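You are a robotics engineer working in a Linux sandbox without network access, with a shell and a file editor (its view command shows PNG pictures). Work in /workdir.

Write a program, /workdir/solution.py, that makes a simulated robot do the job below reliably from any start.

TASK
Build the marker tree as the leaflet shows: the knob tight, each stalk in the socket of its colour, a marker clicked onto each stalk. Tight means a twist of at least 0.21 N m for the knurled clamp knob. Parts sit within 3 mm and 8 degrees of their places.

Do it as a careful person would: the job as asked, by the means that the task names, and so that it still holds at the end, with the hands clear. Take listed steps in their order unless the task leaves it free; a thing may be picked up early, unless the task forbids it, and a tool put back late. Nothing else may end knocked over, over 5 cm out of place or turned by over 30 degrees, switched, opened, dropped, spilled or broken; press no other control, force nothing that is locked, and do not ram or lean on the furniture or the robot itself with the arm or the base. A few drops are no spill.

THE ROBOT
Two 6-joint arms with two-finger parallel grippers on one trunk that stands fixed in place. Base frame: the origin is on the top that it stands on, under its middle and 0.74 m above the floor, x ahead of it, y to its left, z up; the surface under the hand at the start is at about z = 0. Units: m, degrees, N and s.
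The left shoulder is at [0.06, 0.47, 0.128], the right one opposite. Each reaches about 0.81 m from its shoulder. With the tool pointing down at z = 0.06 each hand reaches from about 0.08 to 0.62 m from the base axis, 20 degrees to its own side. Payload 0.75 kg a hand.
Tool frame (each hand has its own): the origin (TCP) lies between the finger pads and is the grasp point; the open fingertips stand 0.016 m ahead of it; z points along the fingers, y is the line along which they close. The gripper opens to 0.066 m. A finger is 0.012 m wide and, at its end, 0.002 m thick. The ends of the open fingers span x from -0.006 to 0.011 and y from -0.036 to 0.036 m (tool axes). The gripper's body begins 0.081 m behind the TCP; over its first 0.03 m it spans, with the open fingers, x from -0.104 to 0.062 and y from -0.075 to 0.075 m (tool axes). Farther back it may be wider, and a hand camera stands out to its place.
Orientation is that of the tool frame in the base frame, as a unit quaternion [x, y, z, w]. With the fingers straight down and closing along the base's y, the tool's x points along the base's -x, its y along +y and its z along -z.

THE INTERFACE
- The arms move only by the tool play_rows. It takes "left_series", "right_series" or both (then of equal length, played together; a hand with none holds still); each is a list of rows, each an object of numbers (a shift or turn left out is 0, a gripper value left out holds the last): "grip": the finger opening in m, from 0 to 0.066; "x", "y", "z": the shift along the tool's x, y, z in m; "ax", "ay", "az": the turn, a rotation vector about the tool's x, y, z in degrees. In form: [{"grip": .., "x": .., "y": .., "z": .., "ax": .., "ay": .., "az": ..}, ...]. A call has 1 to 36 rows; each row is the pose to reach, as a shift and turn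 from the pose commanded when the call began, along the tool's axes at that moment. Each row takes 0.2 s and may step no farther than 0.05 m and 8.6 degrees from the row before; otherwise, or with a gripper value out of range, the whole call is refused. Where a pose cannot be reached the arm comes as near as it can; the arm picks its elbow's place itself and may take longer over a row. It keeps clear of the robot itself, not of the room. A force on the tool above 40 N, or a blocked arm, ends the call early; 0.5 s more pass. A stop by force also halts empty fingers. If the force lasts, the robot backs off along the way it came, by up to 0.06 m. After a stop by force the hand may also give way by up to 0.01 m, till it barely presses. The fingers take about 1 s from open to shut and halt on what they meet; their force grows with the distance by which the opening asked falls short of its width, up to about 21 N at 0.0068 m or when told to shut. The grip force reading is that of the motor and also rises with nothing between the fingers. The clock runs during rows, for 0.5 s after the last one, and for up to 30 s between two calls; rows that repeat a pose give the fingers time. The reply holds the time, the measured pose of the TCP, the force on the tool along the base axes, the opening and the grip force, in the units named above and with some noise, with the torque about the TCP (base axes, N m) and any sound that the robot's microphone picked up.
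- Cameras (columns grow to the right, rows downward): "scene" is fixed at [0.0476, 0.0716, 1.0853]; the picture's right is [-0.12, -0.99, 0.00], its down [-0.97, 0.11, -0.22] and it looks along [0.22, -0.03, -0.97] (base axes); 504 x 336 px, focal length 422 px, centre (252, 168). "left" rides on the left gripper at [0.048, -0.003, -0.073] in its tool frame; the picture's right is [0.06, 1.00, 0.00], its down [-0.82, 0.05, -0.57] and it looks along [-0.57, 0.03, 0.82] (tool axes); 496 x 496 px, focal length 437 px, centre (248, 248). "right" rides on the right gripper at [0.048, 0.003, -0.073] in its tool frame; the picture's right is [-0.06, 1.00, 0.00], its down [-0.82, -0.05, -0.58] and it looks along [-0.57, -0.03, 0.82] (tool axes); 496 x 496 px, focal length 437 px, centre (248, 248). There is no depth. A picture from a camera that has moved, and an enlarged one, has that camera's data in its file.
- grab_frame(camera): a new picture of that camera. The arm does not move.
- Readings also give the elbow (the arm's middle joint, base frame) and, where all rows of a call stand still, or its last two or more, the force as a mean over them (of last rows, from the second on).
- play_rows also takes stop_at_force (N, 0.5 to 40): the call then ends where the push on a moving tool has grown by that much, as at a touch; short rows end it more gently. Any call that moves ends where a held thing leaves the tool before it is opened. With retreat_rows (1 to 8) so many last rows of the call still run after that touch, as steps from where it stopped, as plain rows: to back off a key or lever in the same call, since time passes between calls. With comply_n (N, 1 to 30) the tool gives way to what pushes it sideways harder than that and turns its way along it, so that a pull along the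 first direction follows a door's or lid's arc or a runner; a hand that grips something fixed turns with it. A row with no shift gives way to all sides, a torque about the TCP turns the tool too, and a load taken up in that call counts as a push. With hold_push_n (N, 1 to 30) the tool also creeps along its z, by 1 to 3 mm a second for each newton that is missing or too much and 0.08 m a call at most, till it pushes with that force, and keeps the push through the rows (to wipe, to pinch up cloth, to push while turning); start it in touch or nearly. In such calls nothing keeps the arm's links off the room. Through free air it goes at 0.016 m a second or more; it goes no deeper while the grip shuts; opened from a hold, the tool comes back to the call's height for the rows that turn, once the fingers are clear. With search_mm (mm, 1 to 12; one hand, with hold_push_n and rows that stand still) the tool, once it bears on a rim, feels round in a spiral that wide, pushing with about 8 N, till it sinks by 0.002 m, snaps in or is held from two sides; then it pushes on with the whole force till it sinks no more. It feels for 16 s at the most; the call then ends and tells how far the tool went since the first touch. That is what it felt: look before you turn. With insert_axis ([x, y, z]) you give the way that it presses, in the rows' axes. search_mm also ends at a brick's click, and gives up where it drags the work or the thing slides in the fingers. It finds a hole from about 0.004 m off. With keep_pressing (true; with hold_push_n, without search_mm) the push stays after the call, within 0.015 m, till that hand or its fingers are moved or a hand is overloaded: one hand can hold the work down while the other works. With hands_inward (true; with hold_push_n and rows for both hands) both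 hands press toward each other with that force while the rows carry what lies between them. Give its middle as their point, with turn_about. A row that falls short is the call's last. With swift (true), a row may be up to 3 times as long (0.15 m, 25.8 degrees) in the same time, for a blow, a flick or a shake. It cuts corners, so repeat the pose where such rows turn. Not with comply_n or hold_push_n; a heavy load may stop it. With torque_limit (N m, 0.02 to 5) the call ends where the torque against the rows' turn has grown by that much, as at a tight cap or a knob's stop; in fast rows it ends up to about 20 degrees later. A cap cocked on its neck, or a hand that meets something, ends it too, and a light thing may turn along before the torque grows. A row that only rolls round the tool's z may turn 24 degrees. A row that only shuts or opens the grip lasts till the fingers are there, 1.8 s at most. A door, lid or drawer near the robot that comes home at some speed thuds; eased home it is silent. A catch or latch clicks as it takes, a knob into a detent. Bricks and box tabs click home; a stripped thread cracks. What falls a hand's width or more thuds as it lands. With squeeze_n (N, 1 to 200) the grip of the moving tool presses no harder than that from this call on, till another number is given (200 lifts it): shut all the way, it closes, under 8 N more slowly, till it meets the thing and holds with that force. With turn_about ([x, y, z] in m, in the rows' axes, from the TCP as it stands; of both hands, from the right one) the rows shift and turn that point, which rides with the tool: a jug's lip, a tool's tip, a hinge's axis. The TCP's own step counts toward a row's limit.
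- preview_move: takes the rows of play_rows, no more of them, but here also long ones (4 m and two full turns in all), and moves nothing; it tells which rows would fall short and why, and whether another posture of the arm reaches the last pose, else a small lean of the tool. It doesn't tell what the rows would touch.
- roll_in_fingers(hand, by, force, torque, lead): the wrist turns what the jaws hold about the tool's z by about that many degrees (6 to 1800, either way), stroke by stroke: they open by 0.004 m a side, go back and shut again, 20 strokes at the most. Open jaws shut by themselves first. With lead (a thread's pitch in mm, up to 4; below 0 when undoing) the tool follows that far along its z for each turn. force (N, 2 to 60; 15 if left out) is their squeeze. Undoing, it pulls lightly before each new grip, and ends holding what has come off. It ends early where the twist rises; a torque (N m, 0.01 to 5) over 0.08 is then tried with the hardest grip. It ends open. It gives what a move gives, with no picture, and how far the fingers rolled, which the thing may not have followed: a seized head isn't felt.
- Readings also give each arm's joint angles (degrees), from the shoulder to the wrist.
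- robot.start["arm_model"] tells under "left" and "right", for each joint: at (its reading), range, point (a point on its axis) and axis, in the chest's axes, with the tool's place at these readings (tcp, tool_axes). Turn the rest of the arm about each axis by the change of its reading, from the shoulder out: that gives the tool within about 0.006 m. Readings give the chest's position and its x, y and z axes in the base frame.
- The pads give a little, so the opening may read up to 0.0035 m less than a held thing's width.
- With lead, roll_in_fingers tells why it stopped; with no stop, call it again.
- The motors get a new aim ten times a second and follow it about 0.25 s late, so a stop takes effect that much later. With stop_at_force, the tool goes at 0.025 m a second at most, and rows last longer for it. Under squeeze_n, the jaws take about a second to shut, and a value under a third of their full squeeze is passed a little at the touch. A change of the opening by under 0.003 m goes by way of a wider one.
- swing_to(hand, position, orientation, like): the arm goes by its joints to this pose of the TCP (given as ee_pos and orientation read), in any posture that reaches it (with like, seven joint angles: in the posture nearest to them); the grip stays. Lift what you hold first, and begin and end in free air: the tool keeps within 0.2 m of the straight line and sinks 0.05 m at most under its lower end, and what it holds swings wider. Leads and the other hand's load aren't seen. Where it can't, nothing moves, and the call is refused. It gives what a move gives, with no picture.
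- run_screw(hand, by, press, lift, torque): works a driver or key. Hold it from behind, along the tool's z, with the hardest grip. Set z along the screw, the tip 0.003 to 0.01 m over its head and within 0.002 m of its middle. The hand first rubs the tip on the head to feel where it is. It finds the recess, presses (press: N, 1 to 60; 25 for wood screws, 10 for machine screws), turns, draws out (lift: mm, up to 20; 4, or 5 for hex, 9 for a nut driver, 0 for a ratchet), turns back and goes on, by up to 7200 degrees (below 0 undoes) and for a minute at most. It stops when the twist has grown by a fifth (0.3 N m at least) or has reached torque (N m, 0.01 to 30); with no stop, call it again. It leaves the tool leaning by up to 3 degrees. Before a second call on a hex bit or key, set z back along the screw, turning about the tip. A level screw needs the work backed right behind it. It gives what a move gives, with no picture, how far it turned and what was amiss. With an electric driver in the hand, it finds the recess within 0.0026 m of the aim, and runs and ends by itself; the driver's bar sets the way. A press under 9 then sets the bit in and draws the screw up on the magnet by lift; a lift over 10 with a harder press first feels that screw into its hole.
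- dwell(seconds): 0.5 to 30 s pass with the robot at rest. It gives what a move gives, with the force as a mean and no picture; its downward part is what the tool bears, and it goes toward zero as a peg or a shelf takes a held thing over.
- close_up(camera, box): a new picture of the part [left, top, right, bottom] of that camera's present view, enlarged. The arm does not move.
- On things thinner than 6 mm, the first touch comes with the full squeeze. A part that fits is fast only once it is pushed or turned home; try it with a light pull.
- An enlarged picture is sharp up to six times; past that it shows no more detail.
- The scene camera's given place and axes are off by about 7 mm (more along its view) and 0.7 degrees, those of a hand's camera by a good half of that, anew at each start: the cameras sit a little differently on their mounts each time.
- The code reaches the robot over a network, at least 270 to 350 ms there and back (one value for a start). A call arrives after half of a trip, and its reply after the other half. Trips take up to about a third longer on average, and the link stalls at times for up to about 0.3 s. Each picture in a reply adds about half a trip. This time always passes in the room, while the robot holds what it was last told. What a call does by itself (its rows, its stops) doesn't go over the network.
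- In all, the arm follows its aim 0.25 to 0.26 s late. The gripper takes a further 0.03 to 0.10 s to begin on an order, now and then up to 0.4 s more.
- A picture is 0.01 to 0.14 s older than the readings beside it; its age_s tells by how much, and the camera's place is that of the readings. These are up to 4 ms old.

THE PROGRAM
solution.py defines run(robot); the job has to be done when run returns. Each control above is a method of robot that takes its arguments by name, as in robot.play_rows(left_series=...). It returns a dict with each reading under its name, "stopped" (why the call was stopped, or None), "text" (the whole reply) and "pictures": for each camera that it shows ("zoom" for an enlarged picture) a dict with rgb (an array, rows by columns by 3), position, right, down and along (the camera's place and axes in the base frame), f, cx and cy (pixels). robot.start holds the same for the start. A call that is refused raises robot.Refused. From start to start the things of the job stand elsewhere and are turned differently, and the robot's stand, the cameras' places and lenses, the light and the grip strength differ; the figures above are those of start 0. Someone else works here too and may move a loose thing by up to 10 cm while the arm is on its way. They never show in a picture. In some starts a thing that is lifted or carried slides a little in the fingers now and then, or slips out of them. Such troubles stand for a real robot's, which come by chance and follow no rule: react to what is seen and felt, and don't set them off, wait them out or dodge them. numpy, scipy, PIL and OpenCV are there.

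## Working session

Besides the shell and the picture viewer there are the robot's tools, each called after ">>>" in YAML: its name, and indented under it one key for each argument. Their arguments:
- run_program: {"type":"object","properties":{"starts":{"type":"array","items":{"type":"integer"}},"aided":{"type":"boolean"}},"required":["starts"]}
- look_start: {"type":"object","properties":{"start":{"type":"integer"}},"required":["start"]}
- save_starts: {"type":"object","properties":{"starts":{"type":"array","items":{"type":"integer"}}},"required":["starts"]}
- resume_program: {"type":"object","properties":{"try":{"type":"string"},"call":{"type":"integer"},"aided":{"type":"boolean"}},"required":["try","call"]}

Start 0 reads:
t: 0.0
left_ee_pos: [0.3945, 0.4698, 0.2022]
left_orientation: [0.002, 1.0, 0.001, -0.009]
left_force: [0.1, -0.3, 0.4]
left_ft_torque: [0.01, 0.01, 0.0]
left_gripper_width: 0.066
left_grip_force: 0.1
left_joint angles: [0.1, -3.7, 0.0, 99.3, -0.1, 85.5, -0.1]
left_elbow: [0.1, 0.47, 0.431]
right_ee_pos: [0.2794, -0.3546, 0.3093]
right_orientation: [0.0, 1.0, -0.003, -0.007]
right_force: [-0.6, -0.1, 0.5]
right_ft_torque: [0.01, -0.02, 0.05]
right_gripper_width: 0.066
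right_grip_force: 0.0
right_joint angles: [27.7, -18.6, 0.0, 93.6, 0.0, 105.9, 27.7]
right_elbow: [0.0262, -0.4881, 0.431]
chest position: [0.0001, 0.0001, 0.1278]
chest axes: [[1.0, 0.0004, 0.0], [-0.0004, 1.0, 0.0], [0.0, 0.0, 1.0]]
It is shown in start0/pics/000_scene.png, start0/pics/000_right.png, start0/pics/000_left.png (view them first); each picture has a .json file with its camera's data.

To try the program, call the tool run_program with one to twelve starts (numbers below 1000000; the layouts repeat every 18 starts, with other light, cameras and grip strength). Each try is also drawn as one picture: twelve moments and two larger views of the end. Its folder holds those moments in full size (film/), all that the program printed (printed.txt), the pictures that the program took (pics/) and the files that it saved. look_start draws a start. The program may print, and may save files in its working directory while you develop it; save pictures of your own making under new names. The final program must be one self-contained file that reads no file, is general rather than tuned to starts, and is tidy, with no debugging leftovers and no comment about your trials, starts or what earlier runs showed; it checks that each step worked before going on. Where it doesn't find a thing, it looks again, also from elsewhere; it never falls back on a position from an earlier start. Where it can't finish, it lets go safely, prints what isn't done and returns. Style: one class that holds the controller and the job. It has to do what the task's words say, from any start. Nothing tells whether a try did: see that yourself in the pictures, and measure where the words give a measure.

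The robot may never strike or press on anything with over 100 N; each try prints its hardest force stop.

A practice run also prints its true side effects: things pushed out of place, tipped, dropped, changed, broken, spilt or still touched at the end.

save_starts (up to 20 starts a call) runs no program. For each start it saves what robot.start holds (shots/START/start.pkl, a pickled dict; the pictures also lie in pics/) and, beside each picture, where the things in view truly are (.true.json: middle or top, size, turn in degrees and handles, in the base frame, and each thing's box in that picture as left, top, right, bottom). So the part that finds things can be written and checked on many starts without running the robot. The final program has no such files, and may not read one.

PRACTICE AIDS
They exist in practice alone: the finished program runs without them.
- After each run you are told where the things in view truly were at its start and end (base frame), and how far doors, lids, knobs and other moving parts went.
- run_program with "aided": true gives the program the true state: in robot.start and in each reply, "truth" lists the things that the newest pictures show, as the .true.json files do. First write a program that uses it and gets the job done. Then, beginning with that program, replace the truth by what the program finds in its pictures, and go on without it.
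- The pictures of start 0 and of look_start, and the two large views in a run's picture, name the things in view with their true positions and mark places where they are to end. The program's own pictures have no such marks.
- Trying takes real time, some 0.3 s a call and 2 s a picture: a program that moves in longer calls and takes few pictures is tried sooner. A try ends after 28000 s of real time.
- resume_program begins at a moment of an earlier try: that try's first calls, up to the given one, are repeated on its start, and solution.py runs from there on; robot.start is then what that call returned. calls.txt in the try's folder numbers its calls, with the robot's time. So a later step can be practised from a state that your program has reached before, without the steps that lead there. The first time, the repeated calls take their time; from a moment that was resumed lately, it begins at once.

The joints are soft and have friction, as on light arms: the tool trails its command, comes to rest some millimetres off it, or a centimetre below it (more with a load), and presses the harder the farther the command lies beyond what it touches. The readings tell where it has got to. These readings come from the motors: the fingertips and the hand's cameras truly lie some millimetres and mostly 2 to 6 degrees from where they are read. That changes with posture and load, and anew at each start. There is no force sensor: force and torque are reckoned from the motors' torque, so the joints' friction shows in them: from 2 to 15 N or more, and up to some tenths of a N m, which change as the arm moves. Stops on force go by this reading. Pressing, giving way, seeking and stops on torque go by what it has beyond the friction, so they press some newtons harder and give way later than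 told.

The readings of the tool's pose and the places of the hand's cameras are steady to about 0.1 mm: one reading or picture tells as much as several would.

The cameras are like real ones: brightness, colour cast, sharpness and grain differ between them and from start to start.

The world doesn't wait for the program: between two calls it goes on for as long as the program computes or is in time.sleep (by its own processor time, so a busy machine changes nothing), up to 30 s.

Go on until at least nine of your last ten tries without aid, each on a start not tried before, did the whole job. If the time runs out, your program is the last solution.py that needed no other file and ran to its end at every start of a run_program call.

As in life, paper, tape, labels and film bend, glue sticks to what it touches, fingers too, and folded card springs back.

```bash
cd /workdir; ls -laR . | head -50; cat start0/pics/*.json; nproc; free -g; python3 -V
```

```text
.:
total 16
drwxr-xr-x  4 agent agent 4096 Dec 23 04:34 .
drwxr-xr-x 22 root  root  4096 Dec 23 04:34 ..
drwxr-xr-x  2 agent agent 4096 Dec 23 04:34 pics
drwxr-xr-x  3 agent agent 4096 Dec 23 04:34 start0

./pics:
total 8
drwxr-xr-x 2 agent agent 4096 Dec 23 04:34 .
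drwxr-xr-x 4 agent agent 4096 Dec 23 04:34 ..

./start0:
total 12
drwxr-xr-x 3 agent agent 4096 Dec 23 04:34 .
drwxr-xr-x 4 agent agent 4096 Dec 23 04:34 ..
drwxr-xr-x 2 agent agent 4096 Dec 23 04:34 pics

./start0/pics:
total 764
drwxr-xr-x 2 agent agent   4096 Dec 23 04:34 .
drwxr-xr-x 3 agent agent   4096 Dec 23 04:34 ..
-rw-r--r-- 1 agent agent    197 Jan  1  1970 000_left.json
-rw-r--r-- 1 agent agent 212242 Jan  1  1970 000_left.png
-rw-r--r-- 1 agent agent    198 Jan  1  1970 000_right.json
-rw-r--r-- 1 agent agent 318554 Jan  1  1970 000_right.png
-rw-r--r-- 1 agent agent    197 Jan  1  1970 000_scene.json
-rw-r--r-- 1 agent agent 227072 Jan  1  1970 000_scene.png
{"position": [0.3498, 0.4683, 0.2757], "right": [-0.0558, 0.9984, 0.0011], "down": [0.8275, 0.0456, 0.5597], "along": [0.5587, 0.0321, -0.8287], "f": 436.8, "cx": 248.0, "cy": 248.0, "age_s": 0.05}{"position": [0.2325, -0.3517, 0.383], "right": [0.0599, 0.9981, -0.0097], "down": [0.8249, -0.044, 0.5636], "along": [0.5621, -0.0417, -0.826], "f": 436.8, "cx": 248.0, "cy": 248.0, "age_s": 0.017}{"position": [0.0476, 0.0716, 1.0853], "right": [-0.117, -0.9931, 0.0], "down": [-0.9679, 0.114, -0.2242], "along": [0.2227, -0.0262, -0.9745], "f": 422.4, "cx": 252.0, "cy": 168.0, "age_s": 0.069}2
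               total        used        free      shared  buff/cache   available
Mem:               3           0           3           0           0           3
Swap:              0           0           0
Python 3.13.15
```

View /workdir/start0/pics/000_scene.png

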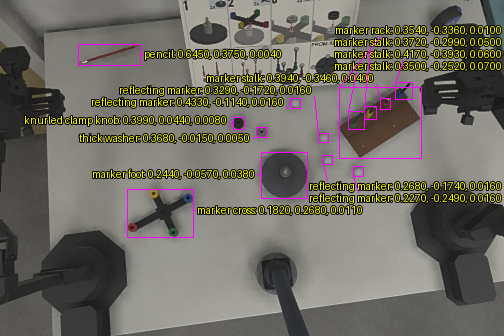

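View /workdir/start0/pics/000_right.png

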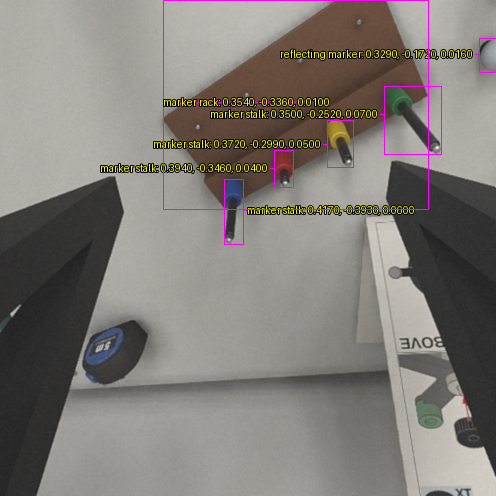

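View /workdir/start0/pics/000_left.png

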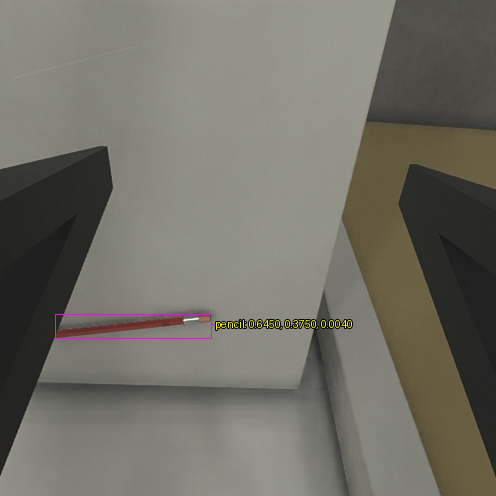

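>>> save_starts:
  starts: [0,1,2,3,4,5,6,7,8,9,10,11,12,13,14,15,16,17]

```text
shots/0: start.pkl, pics/000_scene.true.json, pics/000_right.true.json, pics/000_left.true.json
shots/1: start.pkl, pics/000_scene.true.json, pics/000_right.true.json, pics/000_left.true.json
shots/2: start.pkl, pics/000_scene.true.json, pics/000_right.true.json, pics/000_left.true.json
shots/3: start.pkl, pics/000_scene.true.json, pics/000_right.true.json, pics/000_left.true.json
shots/4: start.pkl, pics/000_scene.true.json, pics/000_right.true.json, pics/000_left.true.json
shots/5: start.pkl, pics/000_scene.true.json, pics/000_right.true.json, pics/000_left.true.json
shots/6: start.pkl, pics/000_scene.true.json, pics/000_right.true.json, pics/000_left.true.json
shots/7: start.pkl, pics/000_scene.true.json, pics/000_right.true.json, pics/000_left.true.json
shots/8: start.pkl, pics/000_scene.true.json, pics/000_right.true.json, pics/000_left.true.json
shots/9: start.pkl, pics/000_scene.true.json, pics/000_right.true.json, pics/000_left.true.json
shots/10: start.pkl, pics/000_scene.true.json, pics/000_right.true.json, pics/000_left.true.json
shots/11: start.pkl, pics/000_scene.true.json, pics/000_right.true.json, pics/000_left.true.json
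shots/12: start.pkl, pics/000_scene.true.json, pics/000_right.true.json, pics/000_left.true.json
shots/13: start.pkl, pics/000_scene.true.json, pics/000_right.true.json, pics/000_left.true.json
shots/14: start.pkl, pics/000_scene.true.json, pics/000_right.true.json, pics/000_left.true.json
shots/15: start.pkl, pics/000_scene.true.json, pics/000_right.true.json, pics/000_left.true.json
shots/16: start.pkl, pics/000_scene.true.json, pics/000_right.true.json, pics/000_left.true.json
shots/17: start.pkl, pics/000_scene.true.json, pics/000_right.true.json, pics/000_left.true.json
```

```bash
cd /workdir; ls -R shots | head -40; cat shots/0/pics/*scene*.true.json; python3 -c "
import pickle
d=pickle.load(open('shots/0/start.pkl','rb'))
for k,v in d.items():
    if k!='pictures': print(k, ':', v)
print({k:{a:(b if a!='rgb' else b.shape) for a,b in v.items()} for k,v in d['pictures'].items()})
"; pip list 2>/dev/null
```

```text
shots:
0
1
10
11
12
13
14
15
16
17
2
3
4
5
6
7
8
9

shots/0:
pics
start.pkl

shots/0/pics:
000_left.json
000_left.png
000_left.true.json
000_right.json
000_right.png
000_right.true.json
000_scene.json
000_scene.png
000_scene.true.json

shots/1:
pics
start.pkl

shots/1/pics:
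{"time_s": 0.0, "things": [{"name": "marker foot", "centre": [0.244, -0.057, 0.038], "size": [0.12, 0.12, 0.076], "yaw": 165.0, "tilt": 0, "foot_top_z": [0.0, 0.076], "box": [261, 152, 307, 198]}, {"name": "marker cross", "centre": [0.182, 0.268, 0.011], "size": [0.179, 0.134, 0.022], "yaw": 111.0, "tilt": 0, "foot_top_z": [0.0, 0.022], "box": [127, 189, 193, 237]}, {"name": "thick washer", "centre": [0.368, -0.015, 0.005], "size": [0.028, 0.027, 0.009], "yaw": 161.0, "tilt": 0, "foot_top_z": [0.0, 0.009], "box": [256, 127, 267, 137]}, {"name": "marker stalk", "centre": [0.394, -0.346, 0.04], "size": [0.015, 0.015, 0.068], "yaw": -64.0, "tilt": 0, "foot_top_z": [0.006, 0.075], "box": [380, 98, 390, 109]}, {"name": "marker stalk", "centre": [0.35, -0.252, 0.07], "size": [0.015, 0.015, 0.128], "yaw": -64.0, "tilt": 0, "foot_top_z": [0.006, 0.135], "box": [348, 111, 364, 129]}, {"name": "marker stalk", "centre": [0.417, -0.393, 0.06], "size": [0.015, 0.015, 0.109], "yaw": -64.0, "tilt": 0, "foot_top_z": [0.006, 0.115], "box": [395, 82, 412, 99]}, {"name": "marker stalk", "centre": [0.372, -0.299, 0.05], "size": [0.015, 0.015, 0.089], "yaw": -64.0, "tilt": 0, "foot_top_z": [0.006, 0.095], "box": [364, 106, 376, 119]}, {"name": "knurled clamp knob", "centre": [0.399, 0.044, 0.008], "size": [0.03, 0.03, 0.016], "yaw": 118.0, "tilt": 0, "foot_top_z": [0.0, 0.016], "box": [233, 117, 244, 129]}, {"name": "reflecting marker", "centre": [0.268, -0.174, 0.016], "size": [0.025, 0.025, 0.033], "yaw": 120.0, "tilt": 0, "foot_top_z": [0.0, 0.033], "box": [323, 155, 332, 164]}, {"name": "reflecting marker", "centre": [0.329, -0.172, 0.016], "size": [0.025, 0.025, 0.033], "yaw": 153.0, "tilt": 0, "foot_top_z": [0.0, 0.033], "box": [318, 133, 328, 142]}, {"name": "reflecting marker", "centre":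 [0.433, -0.114, 0.016], "size": [0.025, 0.025, 0.033], "yaw": 125.0, "tilt": 0, "foot_top_z": [0.0, 0.033], "box": [290, 98, 300, 108]}, {"name": "reflecting marker", "centre": [0.227, -0.249, 0.016], "size": [0.025, 0.025, 0.033], "yaw": 24.0, "tilt": 0, "foot_top_z": [0.0, 0.033], "box": [353, 166, 363, 176]}, {"name": "marker rack", "centre": [0.354, -0.336, 0.01], "size": [0.204, 0.1, 0.02], "yaw": -64.0, "tilt": 0, "foot_top_z": [0.0, 0.02], "box": [339, 87, 421, 158]}, {"name": "pencil", "centre": [0.645, 0.375, 0.004], "size": [0.172, 0.008, 0.008], "yaw": -78.0, "tilt": 0, "foot_top_z": [0.0, 0.008], "box": [78, 44, 140, 65]}]}stopped : None
text : t: 0.0
left_ee_pos: [0.3945, 0.4698, 0.2022]
left_orientation: [0.002, 1.0, 0.001, -0.009]
left_force: [0.1, -0.3, 0.4]
left_ft_torque: [0.01, 0.01, 0.0]
left_gripper_width: 0.066
left_grip_force: 0.1
left_joint angles: [0.1, -3.7, 0.0, 99.3, -0.1, 85.5, -0.1]
left_elbow: [0.1, 0.47, 0.431]
right_ee_pos: [0.2794, -0.3546, 0.3093]
right_orientation: [0.0, 1.0, -0.003, -0.007]
right_force: [-0.6, -0.1, 0.5]
right_ft_torque: [0.01, -0.02, 0.05]
right_gripper_width: 0.066
right_grip_force: 0.0
right_joint angles: [27.7, -18.6, 0.0, 93.6, 0.0, 105.9, 27.7]
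right_elbow: [0.0262, -0.4881, 0.431]
chest position: [0.0001, 0.0001, 0.1278]
chest axes: [[1.0, 0.0004, 0.0], [-0.0004, 1.0, 0.0], [0.0, 0.0, 1.0]]
t : 0.0
left_ee_pos : [0.3945, 0.4698, 0.2022]
left_orientation : [0.002, 1.0, 0.001, -0.009]
left_force : [0.1, -0.3, 0.4]
left_ft_torque : [0.01, 0.01, 0.0]
left_gripper_width : 0.066
left_grip_force : 0.1
left_joint angles : [0.1, -3.7, 0.0, 99.3, -0.1, 85.5, -0.1]
left_elbow : [0.1, 0.47, 0.431]
right_ee_pos : [0.2794, -0.3546, 0.3093]
right_orientation : [0.0, 1.0, -0.003, -0.007]
right_force : [-0.6, -0.1, 0.5]
right_ft_torque : [0.01, -0.02, 0.05]
right_gripper_width : 0.066
right_grip_force : 0.0
right_joint angles : [27.7, -18.6, 0.0, 93.6, 0.0, 105.9, 27.7]
right_elbow : [0.0262, -0.4881, 0.431]
chest position : [0.0001, 0.0001, 0.1278]
chest axes : [[1.0, 0.0004, 0.0], [-0.0004, 1.0, 0.0], [0.0, 0.0, 1.0]]
arm_model : {'left': {'at': [0.12, -3.72, 0.0, 99.32, -0.08, 85.46, -0.14], 'range': [[-175.0, 175.0], [-104.0, 70.0], [0.0, 0.0], [2.0, 178.0], [-175.0, 175.0], [-105.0, 126.0], [-175.0, 175.0]], 'point': [[0.06, 0.47, -0.048], [0.06, 0.47, 0.0], [0.06, 0.47, 0.0], [0.0999, 0.4699, 0.3033], [0.299, 0.4695, 0.2838], [0.3985, 0.4693, 0.274], [0.3966, 0.4695, 0.1693]], 'axis': [[0.0, 0.0, -1.0], [0.0021, 1.0, 0.0], [0.0, 0.0, 0.0], [0.0021, 1.0, 0.0], [-0.9952, 0.0021, 0.0976], [0.0022, 1.0, 0.0014], [0.0185, -0.0014, 0.9998]], 'slides': [False, False, False, False, False, False, False], 'tcp': [0.3949, 0.4696, 0.0743], 'tool_axes': [[-0.9998, 0.0038, 0.0177], [0.0038, 1.0, 0.0014], [-0.0177, 0.0014, -0.9998]]}, 'right': {'at': [27.72, -18.56, 0.0, 93.59, 0.01, 105.9, 27.66], 'range': [[-175.0, 175.0], [-104.0, 70.0], [0.0, 0.0], [2.0, 178.0], [-175.0, 175.0], [-105.0, 126.0], [-175.0, 175.0]], 'point': [[0.06, -0.47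, -0.048], [0.06, -0.47, 0.0], [0.06, -0.47, 0.0], [0.0254, -0.4882, 0.3034], [0.1965, -0.3983, 0.355], [0.282, -0.3534, 0.3809], [0.2805, -0.3541, 0.2761]], 'axis': [[0.0, 0.0, 1.0], [-0.4651, 0.8853, 0.0], [0.0, 0.0, 0.0], [-0.4651, 0.8853, 0.0], [0.8552, 0.4493, 0.2583], [-0.4651, 0.8852, 0.0001], [-0.0145, -0.0075, -0.9999]], 'slides': [False, False, False, False, False, False, False], 'tcp': [0.2792, -0.3549, 0.1812], 'tool_axes': [[-0.9999, -0.0001, 0.0137], [-0.0002, 1.0, -0.0075], [-0.0137, -0.0075, -0.9999]]}}
{'scene': {'position': array([0.0476, 0.0716, 1.0853]), 'right': array([-0.117 , -0.9931,  0.    ]), 'down': array([-0.9679,  0.114 , -0.2242]), 'along': array([ 0.2227, -0.0262, -0.9745]), 'f': 422.4, 'cx': 252.0, 'cy': 168.0, 'age_s': 0.069, 'rgb': (336, 504, 3)}, 'right': {'position': array([ 0.2325, -0.3517,  0.383 ]), 'right': array([ 0.0599,  0.9981, -0.0097]), 'down': array([ 0.8249, -0.044 ,  0.5636]), 'along': array([ 0.5621, -0.0417, -0.826 ]), 'f': 436.8, 'cx': 248.0, 'cy': 248.0, 'age_s': 0.017, 'rgb': (496, 496, 3)}, 'left': {'position': array([0.3498, 0.4683, 0.2757]), 'right': array([-0.0558,  0.9984,  0.0011]), 'down': array([0.8275, 0.0456, 0.5597]), 'along': array([ 0.5587,  0.0321, -0.8287]), 'f': 436.8, 'cx': 248.0, 'cy': 248.0, 'age_s': 0.05, 'rgb': (496, 496, 3)}}
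```

```bash
cd /workdir; mkdir -p v; python3 -c "
from PIL import Image
import json
for k in range(2):
    W=Image.new('RGB',(504*3,336*3))
    for i in range(9):
        W.paste(Image.open(f'shots/{k*9+i}/pics/000_scene.png'),((i%3)*504,(i//3)*336))
    W.save(f'v/scenes{k}.png')
for s in range(18):
    t=json.load(open(f'shots/{s}/pics/000_scene.true.json'))['things']
    print('---',s)
    for a in t: print('  ',a['name'],a['centre'],a['size'],a['yaw'])
"; python3 -c "import cv2,scipy,numpy;print(cv2.__version__,scipy.__version__,numpy.__version__)"; python3 -c "import matplotlib"; python3 -c "import torch";  python3 -c "import sklearn"; which gcc g++
```

```text
--- 0
   marker foot [0.244, -0.057, 0.038] [0.12, 0.12, 0.076] 165.0
   marker cross [0.182, 0.268, 0.011] [0.179, 0.134, 0.022] 111.0
   thick washer [0.368, -0.015, 0.005] [0.028, 0.027, 0.009] 161.0
   marker stalk [0.394, -0.346, 0.04] [0.015, 0.015, 0.068] -64.0
   marker stalk [0.35, -0.252, 0.07] [0.015, 0.015, 0.128] -64.0
   marker stalk [0.417, -0.393, 0.06] [0.015, 0.015, 0.109] -64.0
   marker stalk [0.372, -0.299, 0.05] [0.015, 0.015, 0.089] -64.0
   knurled clamp knob [0.399, 0.044, 0.008] [0.03, 0.03, 0.016] 118.0
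   reflecting marker [0.268, -0.174, 0.016] [0.025, 0.025, 0.033] 120.0
   reflecting marker [0.329, -0.172, 0.016] [0.025, 0.025, 0.033] 153.0
   reflecting marker [0.433, -0.114, 0.016] [0.025, 0.025, 0.033] 125.0
   reflecting marker [0.227, -0.249, 0.016] [0.025, 0.025, 0.033] 24.0
   marker rack [0.354, -0.336, 0.01] [0.204, 0.1, 0.02] -64.0
   pencil [0.645, 0.375, 0.004] [0.172, 0.008, 0.008] -78.0
--- 1
   marker foot [0.306, 0.05, 0.038] [0.12, 0.12, 0.076] -103.0
   marker cross [0.39, 0.297, 0.011] [0.179, 0.134, 0.022] 112.0
   thick washer [0.449, 0.0, 0.005] [0.028, 0.027, 0.009] 20.0
   marker stalk [0.258, -0.179, 0.07] [0.015, 0.015, 0.128] -97.0
   marker stalk [0.239, -0.334, 0.06] [0.015, 0.015, 0.109] -97.0
   knurled clamp knob [0.45, -0.073, 0.008] [0.03, 0.03, 0.016] -137.0
   reflecting marker [0.133, 0.045, 0.016] [0.025, 0.025, 0.033] 27.0
   reflecting marker [0.335, -0.105, 0.016] [0.025, 0.025, 0.033] -134.0
   reflecting marker [0.164, -0.029, 0.016] [0.025, 0.025, 0.033] 55.0
   reflecting marker [0.324, -0.28, 0.016] [0.025, 0.025, 0.033] 81.0
   marker rack [0.216, -0.252, 0.01] [0.204, 0.1, 0.02] -97.0
   leaflet [0.616, 0.045, 0.133] [0.42, 0.193, 0.265] -88.0
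   tape measure [0.625, -0.475, 0.033] [0.072, 0.032, 0.067] -70.0
--- 2
   marker foot [0.221, -0.033, 0.038] [0.12, 0.12, 0.076] -91.0
   marker cross [0.182, 0.232, 0.011] [0.179, 0.134, 0.022] 34.0
   thick washer [0.373, 0.285, 0.005] [0.028, 0.027, 0.009] 5.0
   marker stalk [0.264, -0.303, 0.04] [0.015, 0.015, 0.068] -105.0
   marker stalk [0.291, -0.202, 0.07] [0.015, 0.015, 0.128] -105.0
   marker stalk [0.25, -0.353, 0.06] [0.015, 0.015, 0.109] -105.0
   marker stalk [0.278, -0.252, 0.05] [0.015, 0.015, 0.089] -105.0
   knurled clamp knob [0.436, 0.103, 0.008] [0.03, 0.03, 0.016] 33.0
   reflecting marker [0.224, -0.126, 0.016] [0.025, 0.025, 0.033] 90.0
   reflecting marker [0.332, -0.011, 0.016] [0.025, 0.025, 0.033] 33.0
   reflecting marker [0.384, -0.41, 0.016] [0.025, 0.025, 0.033] -37.0
   reflecting marker [0.46, -0.106, 0.016] [0.025, 0.025, 0.033] 50.0
   marker rack [0.239, -0.269, 0.01] [0.204, 0.1, 0.02] -105.0
   pencil [0.645, 0.475, 0.004] [0.172, 0.008, 0.008] -78.0
   tape measure [0.625, -0.475, 0.033] [0.072, 0.032, 0.067] -70.0
   leaflet [0.604, 0.097, 0.133] [0.42, 0.193, 0.265] -91.0
--- 3
   marker foot [0.192, -0.022, 0.038] [0.12, 0.12, 0.076] -141.0
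   marker cross [0.381, 0.212, 0.011] [0.179, 0.134, 0.022] 177.0
   thick washer [0.388, -0.215, 0.005] [0.028, 0.027, 0.009] 114.0
   marker stalk [0.21, -0.32, 0.04] [0.015, 0.015, 0.068] -83.0
   marker stalk [0.197, -0.217, 0.07] [0.015, 0.015, 0.128] -83.0
   marker stalk [0.217, -0.372, 0.06] [0.015, 0.015, 0.109] -83.0
   marker stalk [0.203, -0.269, 0.05] [0.015, 0.015, 0.089] -83.0
   knurled clamp knob [0.344, -0.024, 0.008] [0.03, 0.03, 0.016] 82.0
   reflecting marker [0.292, -0.184, 0.016] [0.025, 0.025, 0.033] 146.0
   reflecting marker [0.468, -0.337, 0.016] [0.025, 0.025, 0.033] 40.0
   reflecting marker [0.282, -0.329, 0.016] [0.025, 0.025, 0.033] 139.0
   reflecting marker [0.355, -0.315, 0.016] [0.025, 0.025, 0.033] 118.0
   pencil [0.645, 0.425, 0.004] [0.172, 0.008, 0.008] -78.0
   marker rack [0.174, -0.299, 0.01] [0.204, 0.1, 0.02] -83.0
--- 4
   marker foot [0.159, 0.019, 0.038] [0.12, 0.12, 0.076] -98.0
   marker cross [0.331, 0.385, 0.011] [0.179, 0.134, 0.022] -41.0
   thick washer [0.316, 0.042, 0.005] [0.028, 0.027, 0.009] -128.0
   marker stalk [0.273, -0.236, 0.04] [0.015, 0.015, 0.068] -89.0
   marker stalk [0.27, -0.132, 0.07] [0.015, 0.015, 0.128] -89.0
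   marker stalk [0.274, -0.287, 0.06] [0.015, 0.015, 0.109] -89.0
   marker stalk [0.271, -0.184, 0.05] [0.015, 0.015, 0.089] -89.0
   knurled clamp knob [0.269, -0.048, 0.008] [0.03, 0.03, 0.016] -35.0
   reflecting marker [0.326, 0.145, 0.016] [0.025, 0.025, 0.033] 38.0
   reflecting marker [0.39, 0.093, 0.016] [0.025, 0.025, 0.033] -8.0
   reflecting marker [0.352, -0.084, 0.016] [0.025, 0.025, 0.033] 124.0
   reflecting marker [0.109, -0.135, 0.016] [0.025, 0.025, 0.033] -119.0
   leaflet [0.553, 0.015, 0.133] [0.42, 0.193, 0.265] -90.0
   marker rack [0.239, -0.21, 0.01] [0.204, 0.1, 0.02] -89.0
   tape measure [0.575, -0.425, 0.033] [0.072, 0.032, 0.067] -70.0
--- 5
   marker foot [0.34, -0.057, 0.038] [0.12, 0.12, 0.076] -80.0
   marker cross [0.111, 0.291, 0.011] [0.179, 0.134, 0.022] -150.0
   thick washer [0.336, 0.105, 0.005] [0.028, 0.027, 0.009] -112.0
   marker stalk [0.262, -0.336, 0.04] [0.015, 0.015, 0.068] -86.0
   marker stalk [0.254, -0.232, 0.07] [0.015, 0.015, 0.128] -86.0
   marker stalk [0.266, -0.388, 0.06] [0.015, 0.015, 0.109] -86.0
   marker stalk [0.258, -0.284, 0.05] [0.015, 0.015, 0.089] -86.0
   knurled clamp knob [0.09, -0.03, 0.008] [0.03, 0.03, 0.016] 37.0
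   reflecting marker [0.388, -0.16, 0.016] [0.025, 0.025, 0.033] 76.0
   reflecting marker [0.217, -0.038, 0.016] [0.025, 0.025, 0.033] -167.0
   reflecting marker [0.011, -0.214, 0.016] [0.025, 0.025, 0.033] 163.0
   reflecting marker [0.407, -0.368, 0.016] [0.025, 0.025, 0.033] -72.0
   marker rack [0.228, -0.313, 0.01] [0.204, 0.1, 0.02] -86.0
   pencil [0.595, 0.425, 0.004] [0.172, 0.008, 0.008] -78.0
   tape measure [0.575, -0.525, 0.033] [0.072, 0.032, 0.067] -70.0
   leaflet [0.542, -0.038, 0.133] [0.42, 0.193, 0.265] -85.0
--- 6
   marker foot [0.187, 0.028, 0.038] [0.12, 0.12, 0.076] 69.0
   marker cross [0.249, 0.265, 0.011] [0.179, 0.134, 0.022] -83.0
   thick washer [0.445, 0.108, 0.005] [0.028, 0.027, 0.009] -162.0
   marker stalk [0.241, -0.221, 0.04] [0.015, 0.015, 0.068] -82.0
   marker stalk [0.227, -0.118, 0.07] [0.015, 0.015, 0.128] -82.0
   marker stalk [0.248, -0.273, 0.06] [0.015, 0.015, 0.109] -82.0
   marker stalk [0.234, -0.17, 0.05] [0.015, 0.015, 0.089] -82.0
   knurled clamp knob [0.317, -0.034, 0.008] [0.03, 0.03, 0.016] 10.0
   reflecting marker [0.294, -0.344, 0.016] [0.025, 0.025, 0.033] -127.0
   reflecting marker [0.482, -0.127, 0.016] [0.025, 0.025, 0.033] 83.0
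   reflecting marker [0.375, -0.024, 0.016] [0.025, 0.025, 0.033] -95.0
   reflecting marker [0.369, -0.122, 0.016] [0.025, 0.025, 0.033] -72.0
   marker rack [0.205, -0.2, 0.01] [0.204, 0.1, 0.02] -82.0
   tape measure [0.625, -0.425, 0.033] [0.072, 0.032, 0.067] -70.0
   leaflet [0.611, 0.158, 0.133] [0.42, 0.193, 0.265] -92.0
   masking tape [0.635, -0.68, 0.013] [0.112, 0.112, 0.025] -90.0
--- 7
   marker foot [0.196, 0.005, 0.038] [0.12, 0.12, 0.076] -85.0
   marker cross [0.173, 0.311, 0.011] [0.179, 0.134, 0.022] -74.0
   thick washer [0.363, 0.191, 0.005] [0.028, 0.027, 0.009] -49.0
   marker stalk [0.18, -0.216, 0.04] [0.015, 0.015, 0.068] -88.0
   marker stalk [0.176, -0.113, 0.07] [0.015, 0.015, 0.128] -88.0
   marker stalk [0.182, -0.268, 0.06] [0.015, 0.015, 0.109] -88.0
   marker stalk [0.178, -0.165, 0.05] [0.015, 0.015, 0.089] -88.0
   knurled clamp knob [0.311, -0.128, 0.008] [0.03, 0.03, 0.016] 167.0
   reflecting marker [0.089, -0.009, 0.016] [0.025, 0.025, 0.033] -166.0
   reflecting marker [0.334, -0.072, 0.016] [0.025, 0.025, 0.033] -77.0
   reflecting marker [0.361, -0.349, 0.016] [0.025, 0.025, 0.033] 9.0
   reflecting marker [0.004, -0.179, 0.011] [0.025, 0.025, 0.033] -85.0
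   leaflet [0.509, 0.142, 0.133] [0.42, 0.193, 0.265] -87.0
   tape measure [0.525, -0.475, 0.033] [0.072, 0.032, 0.067] -70.0
   marker rack [0.146, -0.192, 0.01] [0.204, 0.1, 0.02] -88.0
--- 8
   marker foot [0.183, -0.059, 0.038] [0.12, 0.12, 0.076] 48.0
   marker cross [0.177, 0.216, 0.011] [0.179, 0.134, 0.022] -125.0
   thick washer [0.419, 0.182, 0.005] [0.028, 0.027, 0.009] 97.0
   marker stalk [0.322, -0.353, 0.04] [0.015, 0.015, 0.068] -87.0
   marker stalk [0.317, -0.249, 0.07] [0.015, 0.015, 0.128] -87.0
   marker stalk [0.325, -0.405, 0.06] [0.015, 0.015, 0.109] -87.0
   marker stalk [0.32, -0.301, 0.05] [0.015, 0.015, 0.089] -87.0
   knurled clamp knob [0.416, -0.143, 0.008] [0.03, 0.03, 0.016] 173.0
   reflecting marker [0.463, -0.252, 0.016] [0.025, 0.025, 0.033] 73.0
   reflecting marker [0.13, -0.314, 0.016] [0.025, 0.025, 0.033] 130.0
   reflecting marker [0.319, -0.146, 0.016] [0.025, 0.025, 0.033] 149.0
   reflecting marker [0.199, -0.28, 0.016] [0.025, 0.025, 0.033] -161.0
   pencil [0.645, 0.375, 0.004] [0.172, 0.008, 0.008] -78.0
   marker rack [0.289, -0.329, 0.01] [0.204, 0.1, 0.02] -87.0
--- 9
   marker foot [0.298, 0.161, 0.038] [0.12, 0.12, 0.076] 106.0
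   marker cross [0.184, 0.333, 0.011] [0.179, 0.134, 0.022] -2.0
   thick washer [0.167, 0.163, 0.005] [0.028, 0.027, 0.009] -87.0
   marker stalk [0.227, -0.146, 0.04] [0.015, 0.015, 0.068] -75.0
   marker stalk [0.2, -0.046, 0.07] [0.015, 0.015, 0.128] -75.0
   marker stalk [0.24, -0.197, 0.06] [0.015, 0.015, 0.109] -75.0
   marker stalk [0.214, -0.096, 0.05] [0.015, 0.015, 0.089] -75.0
   knurled clamp knob [0.304, -0.17, 0.008] [0.03, 0.03, 0.016] -78.0
   reflecting marker [0.295, 0.057, 0.016] [0.025, 0.025, 0.033] -88.0
   reflecting marker [0.452, -0.243, 0.016] [0.025, 0.025, 0.033] -42.0
   reflecting marker [0.267, -0.275, 0.016] [0.025, 0.025, 0.033] 66.0
   reflecting marker [0.22, -0.269, 0.016] [0.025, 0.025, 0.033] -90.0
   marker rack [0.189, -0.129, 0.01] [0.204, 0.1, 0.02] -75.0
   leaflet [0.518, 0.072, 0.133] [0.42, 0.193, 0.265] -91.0
--- 10
   marker foot [0.184, 0.005, 0.038] [0.12, 0.12, 0.076] 23.0
   marker cross [0.312, 0.273, 0.011] [0.179, 0.134, 0.022] -86.0
   thick washer [0.328, 0.015, 0.005] [0.028, 0.027, 0.009] -44.0
   marker stalk [0.327, -0.267, 0.04] [0.015, 0.015, 0.068] -82.0
   marker stalk [0.312, -0.164, 0.07] [0.015, 0.015, 0.128] -82.0
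   marker stalk [0.334, -0.319, 0.06] [0.015, 0.015, 0.109] -82.0
   marker stalk [0.32, -0.216, 0.05] [0.015, 0.015, 0.089] -82.0
   knurled clamp knob [0.384, 0.033, 0.008] [0.03, 0.03, 0.016] -153.0
   reflecting marker [0.152, -0.32, 0.016] [0.025, 0.025, 0.033] 53.0
   reflecting marker [0.316, 0.077, 0.016] [0.025, 0.025, 0.033] 57.0
   reflecting marker [0.15, -0.135, 0.016] [0.025, 0.025, 0.033] -155.0
   reflecting marker [0.399, -0.064, 0.016] [0.025, 0.025, 0.033] -25.0
   leaflet [0.603, 0.039, 0.133] [0.42, 0.193, 0.265] -91.0
   marker rack [0.291, -0.246, 0.01] [0.204, 0.1, 0.02] -82.0
--- 11
   marker foot [0.239, 0.049, 0.038] [0.12, 0.12, 0.076] 85.0
   marker cross [0.22, 0.334, 0.011] [0.179, 0.134, 0.022] -19.0
   thick washer [0.243, 0.145, 0.005] [0.028, 0.027, 0.009] 13.0
   marker stalk [0.261, -0.231, 0.04] [0.015, 0.015, 0.068] -80.0
   marker stalk [0.243, -0.129, 0.07] [0.015, 0.015, 0.128] -80.0
   marker stalk [0.27, -0.282, 0.06] [0.015, 0.015, 0.109] -80.0
   marker stalk [0.252, -0.18, 0.05] [0.015, 0.015, 0.089] -80.0
   knurled clamp knob [0.434, 0.108, 0.008] [0.03, 0.03, 0.016] 139.0
   reflecting marker [0.374, 0.06, 0.016] [0.025, 0.025, 0.033] 33.0
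   reflecting marker [0.286, 0.206, 0.016] [0.025, 0.025, 0.033] -139.0
   reflecting marker [0.47, -0.145, 0.016] [0.025, 0.025, 0.033] 172.0
   reflecting marker [0.357, -0.115, 0.016] [0.025, 0.025, 0.033] 91.0
   marker rack [0.224, -0.211, 0.01] [0.204, 0.1, 0.02] -80.0
   leaflet [0.587, 0.143, 0.133] [0.42, 0.193, 0.265] -96.0
--- 12
   marker foot [0.269, 0.167, 0.038] [0.12, 0.12, 0.076] -104.0
   marker cross [0.258, 0.382, 0.011] [0.179, 0.134, 0.022] 110.0
   thick washer [0.388, 0.225, 0.005] [0.028, 0.027, 0.009] -131.0
   marker stalk [0.273, -0.206, 0.04] [0.015, 0.015, 0.068] -90.0
   marker stalk [0.273, -0.102, 0.07] [0.015, 0.015, 0.128] -90.0
   marker stalk [0.273, -0.258, 0.06] [0.015, 0.015, 0.109] -90.0
   marker stalk [0.273, -0.154, 0.05] [0.015, 0.015, 0.089] -90.0
   knurled clamp knob [0.105, -0.155, 0.008] [0.03, 0.03, 0.016] -129.0
   reflecting marker [0.341, -0.043, 0.016] [0.025, 0.025, 0.033] 104.0
   reflecting marker [0.333, -0.243, 0.016] [0.025, 0.025, 0.033] -69.0
   reflecting marker [0.31, 0.028, 0.016] [0.025, 0.025, 0.033] 123.0
   reflecting marker [0.338, -0.127, 0.016] [0.025, 0.025, 0.033] 133.0
   leaflet [0.535, 0.043, 0.133] [0.42, 0.193, 0.265] -88.0
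   marker rack [0.24, -0.18, 0.01] [0.204, 0.1, 0.02] -90.0
   tape measure [0.575, -0.425, 0.033] [0.072, 0.032, 0.067] -70.0
--- 13
   marker foot [0.199, 0.024, 0.038] [0.12, 0.12, 0.076] 9.0
   marker cross [0.248, 0.407, 0.011] [0.179, 0.134, 0.022] -105.0
   thick washer [0.329, 0.25, 0.005] [0.028, 0.027, 0.009] 51.0
   marker stalk [0.185, -0.224, 0.04] [0.015, 0.015, 0.068] -91.0
   marker stalk [0.185, -0.12, 0.07] [0.015, 0.015, 0.128] -91.0
   marker stalk [0.184, -0.276, 0.06] [0.015, 0.015, 0.109] -91.0
   marker stalk [0.185, -0.172, 0.05] [0.015, 0.015, 0.089] -91.0
   knurled clamp knob [0.309, 0.027, 0.008] [0.03, 0.03, 0.016] 166.0
   reflecting marker [0.302, -0.159, 0.016] [0.025, 0.025, 0.033] -165.0
   reflecting marker [0.4, -0.174, 0.016] [0.025, 0.025, 0.033] 39.0
   reflecting marker [0.22, -0.377, 0.016] [0.025, 0.025, 0.033] -174.0
   reflecting marker [0.353, -0.173, 0.016] [0.025, 0.025, 0.033] -92.0
   marker rack [0.152, -0.198, 0.01] [0.204, 0.1, 0.02] -91.0
   pencil [0.595, 0.525, 0.004] [0.172, 0.008, 0.008] -78.0
   tape measure [0.575, -0.425, 0.033] [0.072, 0.032, 0.067] -70.0
--- 14
   marker foot [0.236, -0.066, 0.038] [0.12, 0.12, 0.076] -144.0
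   marker cross [0.305, 0.213, 0.011] [0.179, 0.134, 0.022] -126.0
   thick washer [0.351, -0.223, 0.005] [0.028, 0.027, 0.009] -119.0
   marker stalk [0.268, -0.329, 0.04] [0.015, 0.015, 0.068] -78.0
   marker stalk [0.247, -0.227, 0.07] [0.015, 0.015, 0.128] -78.0
   marker stalk [0.278, -0.38, 0.06] [0.015, 0.015, 0.109] -78.0
   marker stalk [0.257, -0.278, 0.05] [0.015, 0.015, 0.089] -78.0
   knurled clamp knob [0.46, -0.44, 0.008] [0.03, 0.03, 0.016] 45.0
   reflecting marker [0.468, -0.076, 0.016] [0.025, 0.025, 0.033] 133.0
   reflecting marker [0.421, 0.036, 0.016] [0.025, 0.025, 0.033] 146.0
   reflecting marker [0.466, -0.274, 0.016] [0.025, 0.025, 0.033] 149.0
   reflecting marker [0.405, -0.148, 0.016] [0.025, 0.025, 0.033] -101.0
   marker rack [0.231, -0.31, 0.01] [0.204, 0.1, 0.02] -78.0
   pencil [0.645, 0.425, 0.004] [0.172, 0.008, 0.008] -78.0
--- 15
   marker foot [0.236, 0.08, 0.038] [0.12, 0.12, 0.076] -34.0
   marker cross [0.426, 0.303, 0.011] [0.179, 0.134, 0.022] -173.0
   thick washer [0.284, -0.088, 0.005] [0.028, 0.027, 0.009] 1.0
   marker stalk [0.269, -0.256, 0.04] [0.015, 0.015, 0.068] -70.0
   marker stalk [0.233, -0.158, 0.07] [0.015, 0.015, 0.128] -70.0
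   marker stalk [0.287, -0.304, 0.06] [0.015, 0.015, 0.109] -70.0
   marker stalk [0.251, -0.207, 0.05] [0.015, 0.015, 0.089] -70.0
   knurled clamp knob [0.361, 0.12, 0.008] [0.03, 0.03, 0.016] 70.0
   reflecting marker [0.387, -0.148, 0.016] [0.025, 0.025, 0.033] 157.0
   reflecting marker [0.139, -0.049, 0.016] [0.025, 0.025, 0.033] 65.0
   reflecting marker [0.409, -0.316, 0.016] [0.025, 0.025, 0.033] -63.0
   reflecting marker [0.367, -0.204, 0.016] [0.025, 0.025, 0.033] 46.0
   marker rack [0.23, -0.242, 0.01] [0.204, 0.1, 0.02] -70.0
   tape measure [0.625, -0.475, 0.033] [0.072, 0.032, 0.067] -70.0
   leaflet [0.583, -0.071, 0.133] [0.42, 0.193, 0.265] -90.0
--- 16
   marker foot [0.304, 0.08, 0.038] [0.12, 0.12, 0.076] 75.0
   marker cross [0.203, 0.304, 0.011] [0.179, 0.134, 0.022] 93.0
   thick washer [0.387, -0.138, 0.005] [0.028, 0.027, 0.009] -32.0
   marker stalk [0.212, -0.196, 0.04] [0.015, 0.015, 0.068] -90.0
   marker stalk [0.212, -0.092, 0.07] [0.015, 0.015, 0.128] -90.0
   marker stalk [0.212, -0.248, 0.06] [0.015, 0.015, 0.109] -90.0
   marker stalk [0.212, -0.144, 0.05] [0.015, 0.015, 0.089] -90.0
   knurled clamp knob [0.289, -0.063, 0.008] [0.03, 0.03, 0.016] 55.0
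   reflecting marker [0.142, 0.04, 0.016] [0.025, 0.025, 0.033] 179.0
   reflecting marker [0.375, -0.189, 0.016] [0.025, 0.025, 0.033] 33.0
   reflecting marker [0.072, 0.067, 0.016] [0.025, 0.025, 0.033] 55.0
   reflecting marker [0.143, -0.145, 0.022] [0.025, 0.025, 0.033] -48.0
   leaflet [0.53, 0.183, 0.133] [0.42, 0.193, 0.265] -87.0
   marker rack [0.18, -0.17, 0.01] [0.204, 0.1, 0.02] -90.0
--- 17
   marker foot [0.316, -0.074, 0.038] [0.12, 0.12, 0.076] 11.0
   marker cross [0.122, 0.164, 0.011] [0.179, 0.134, 0.022] 36.0
   thick washer [0.455, -0.139, 0.005] [0.028, 0.027, 0.009] -28.0
   marker stalk [0.328, -0.308, 0.04] [0.015, 0.015, 0.068] -91.0
   marker stalk [0.331, -0.204, 0.07] [0.015, 0.015, 0.128] -91.0
   marker stalk [0.327, -0.36, 0.06] [0.015, 0.015, 0.109] -91.0
   marker stalk [0.329, -0.256, 0.05] [0.015, 0.015, 0.089] -91.0
   knurled clamp knob [0.443, 0.006, 0.008] [0.03, 0.03, 0.016] -148.0
   reflecting marker [0.457, -0.256, 0.016] [0.025, 0.025, 0.033] 142.0
   reflecting marker [0.404, -0.356, 0.016] [0.025, 0.025, 0.033] 69.0
   reflecting marker [0.194, -0.198, 0.016] [0.025, 0.025, 0.033] -115.0
   reflecting marker [0.129, -0.004, 0.016] [0.025, 0.025, 0.033] 54.0
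   pencil [0.645, 0.425, 0.004] [0.172, 0.008, 0.008] -78.0
   marker rack [0.296, -0.281, 0.01] [0.204, 0.1, 0.02] -91.0
4.12.0 1.16.1 2.3.5Traceback (most recent call last):
  File "<string>", line 1, in <module>
    import matplotlib
ModuleNotFoundError: No module named 'matplotlib'
Traceback (most recent call last):
  File "<string>", line 1, in <module>
    import torch
ModuleNotFoundError: No module named 'torch'
Traceback (most recent call last):
  File "<string>", line 1, in <module>
    import sklearn
ModuleNotFoundError: No module named 'sklearn'
which: no gcc in (/usr/local/sbin:/usr/local/bin:/usr/sbin:/usr/bin:/sbin:/bin)
which: no g++ in (/usr/local/sbin:/usr/local/bin:/usr/sbin:/usr/bin:/sbin:/bin)
```

View /workdir/v/scenes0.png

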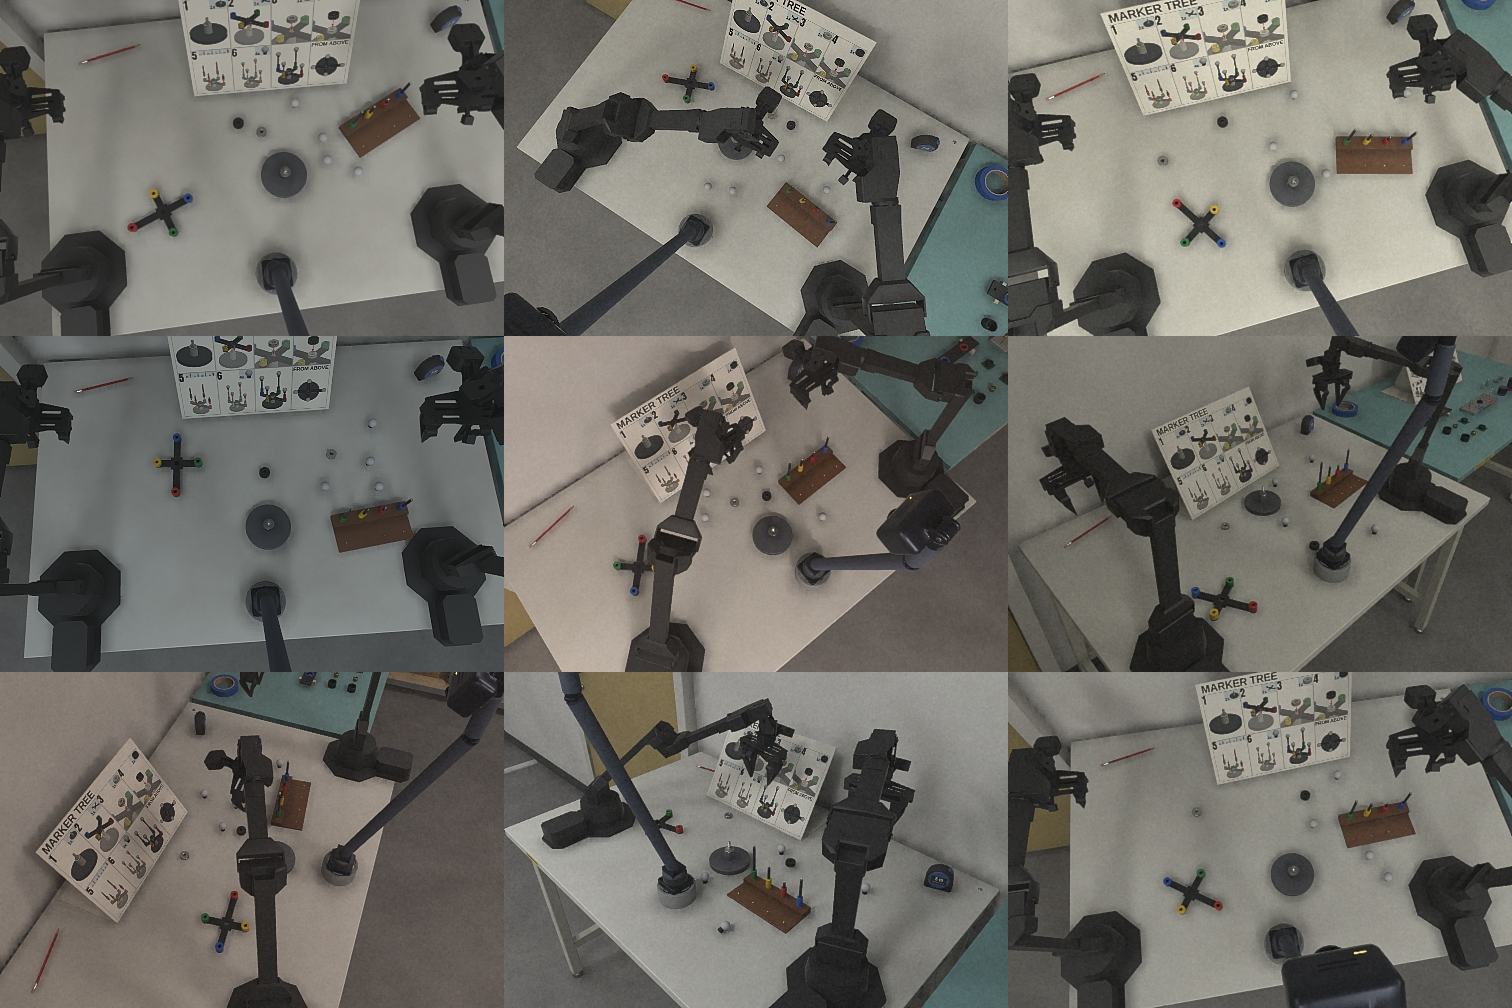

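View /workdir/v/scenes1.png

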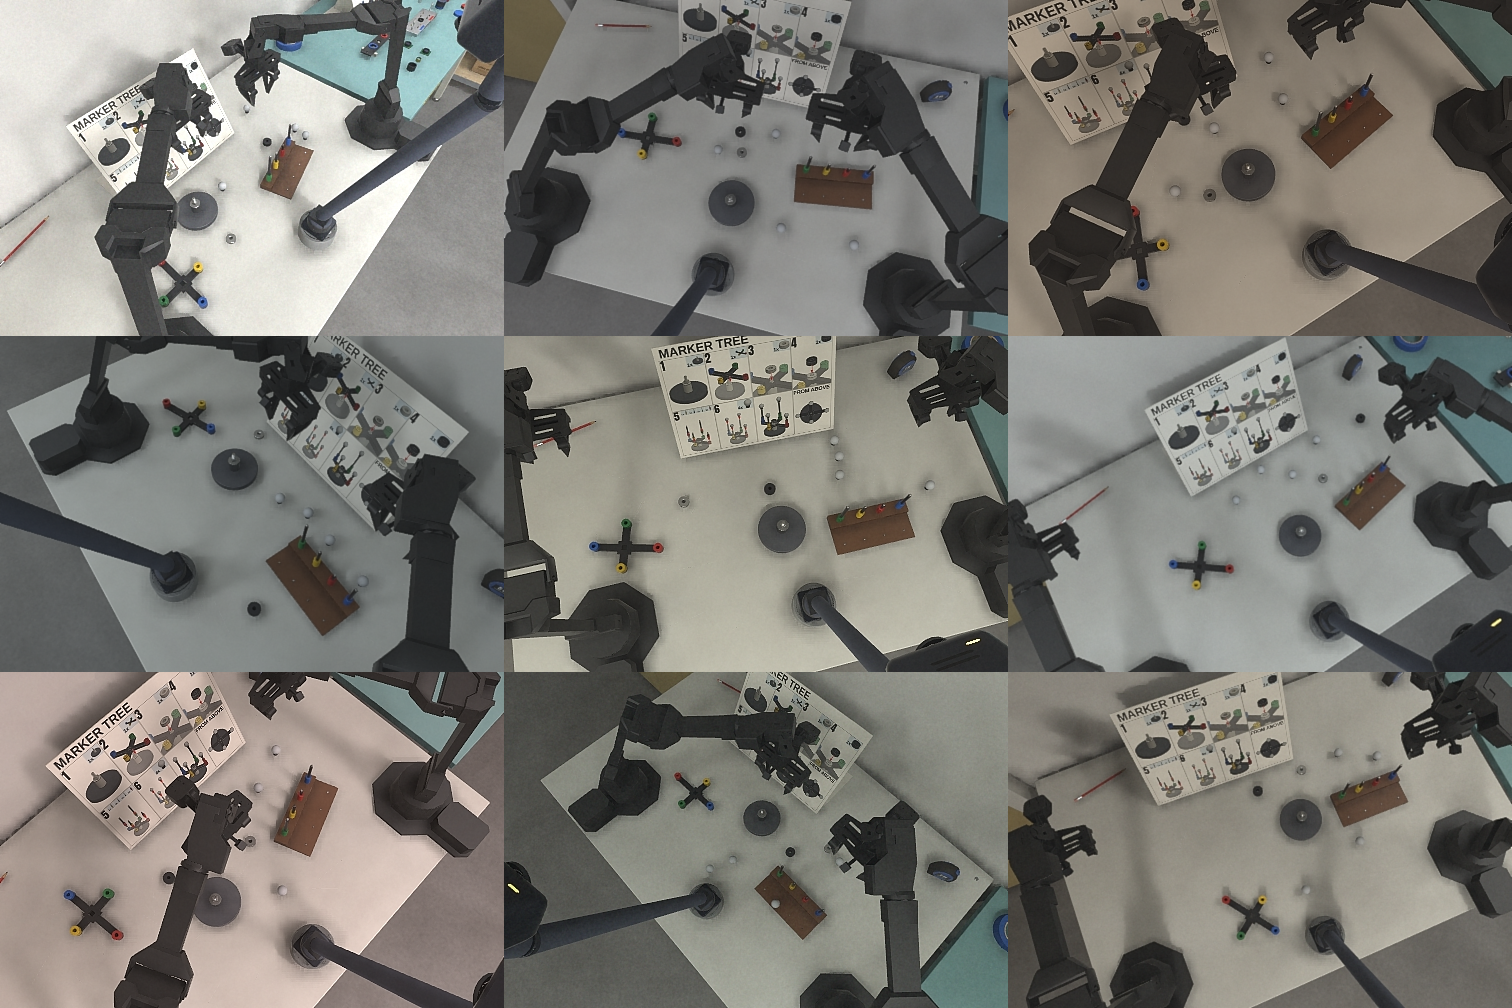

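```bash
cd /workdir; cat > solution.py <<'EOF'
import numpy as np
def run(robot):
    T={}
    for t in robot.start['truth']['things'] if isinstance(robot.start['truth'],dict) else robot.start['truth']:
        print(t)
    for box in ([150,0,245,63],[235,0,330,63],[150,55,250,125],[240,45,340,112],[245,160,310,225],[80,175,170,245],[320,150,420,225]):
        r=robot.close_up(camera='scene',box=box)
        print(r['text'][:300], {k:(v if k!='rgb' else v.shape) for k,v in r['pictures']['zoom'].items()})
    r=robot.play_rows(left_series=[{'z':-0.01}])
    print(r['text'], r.keys(), r['pictures'].keys())
EOF
```

```text
(no output)
```

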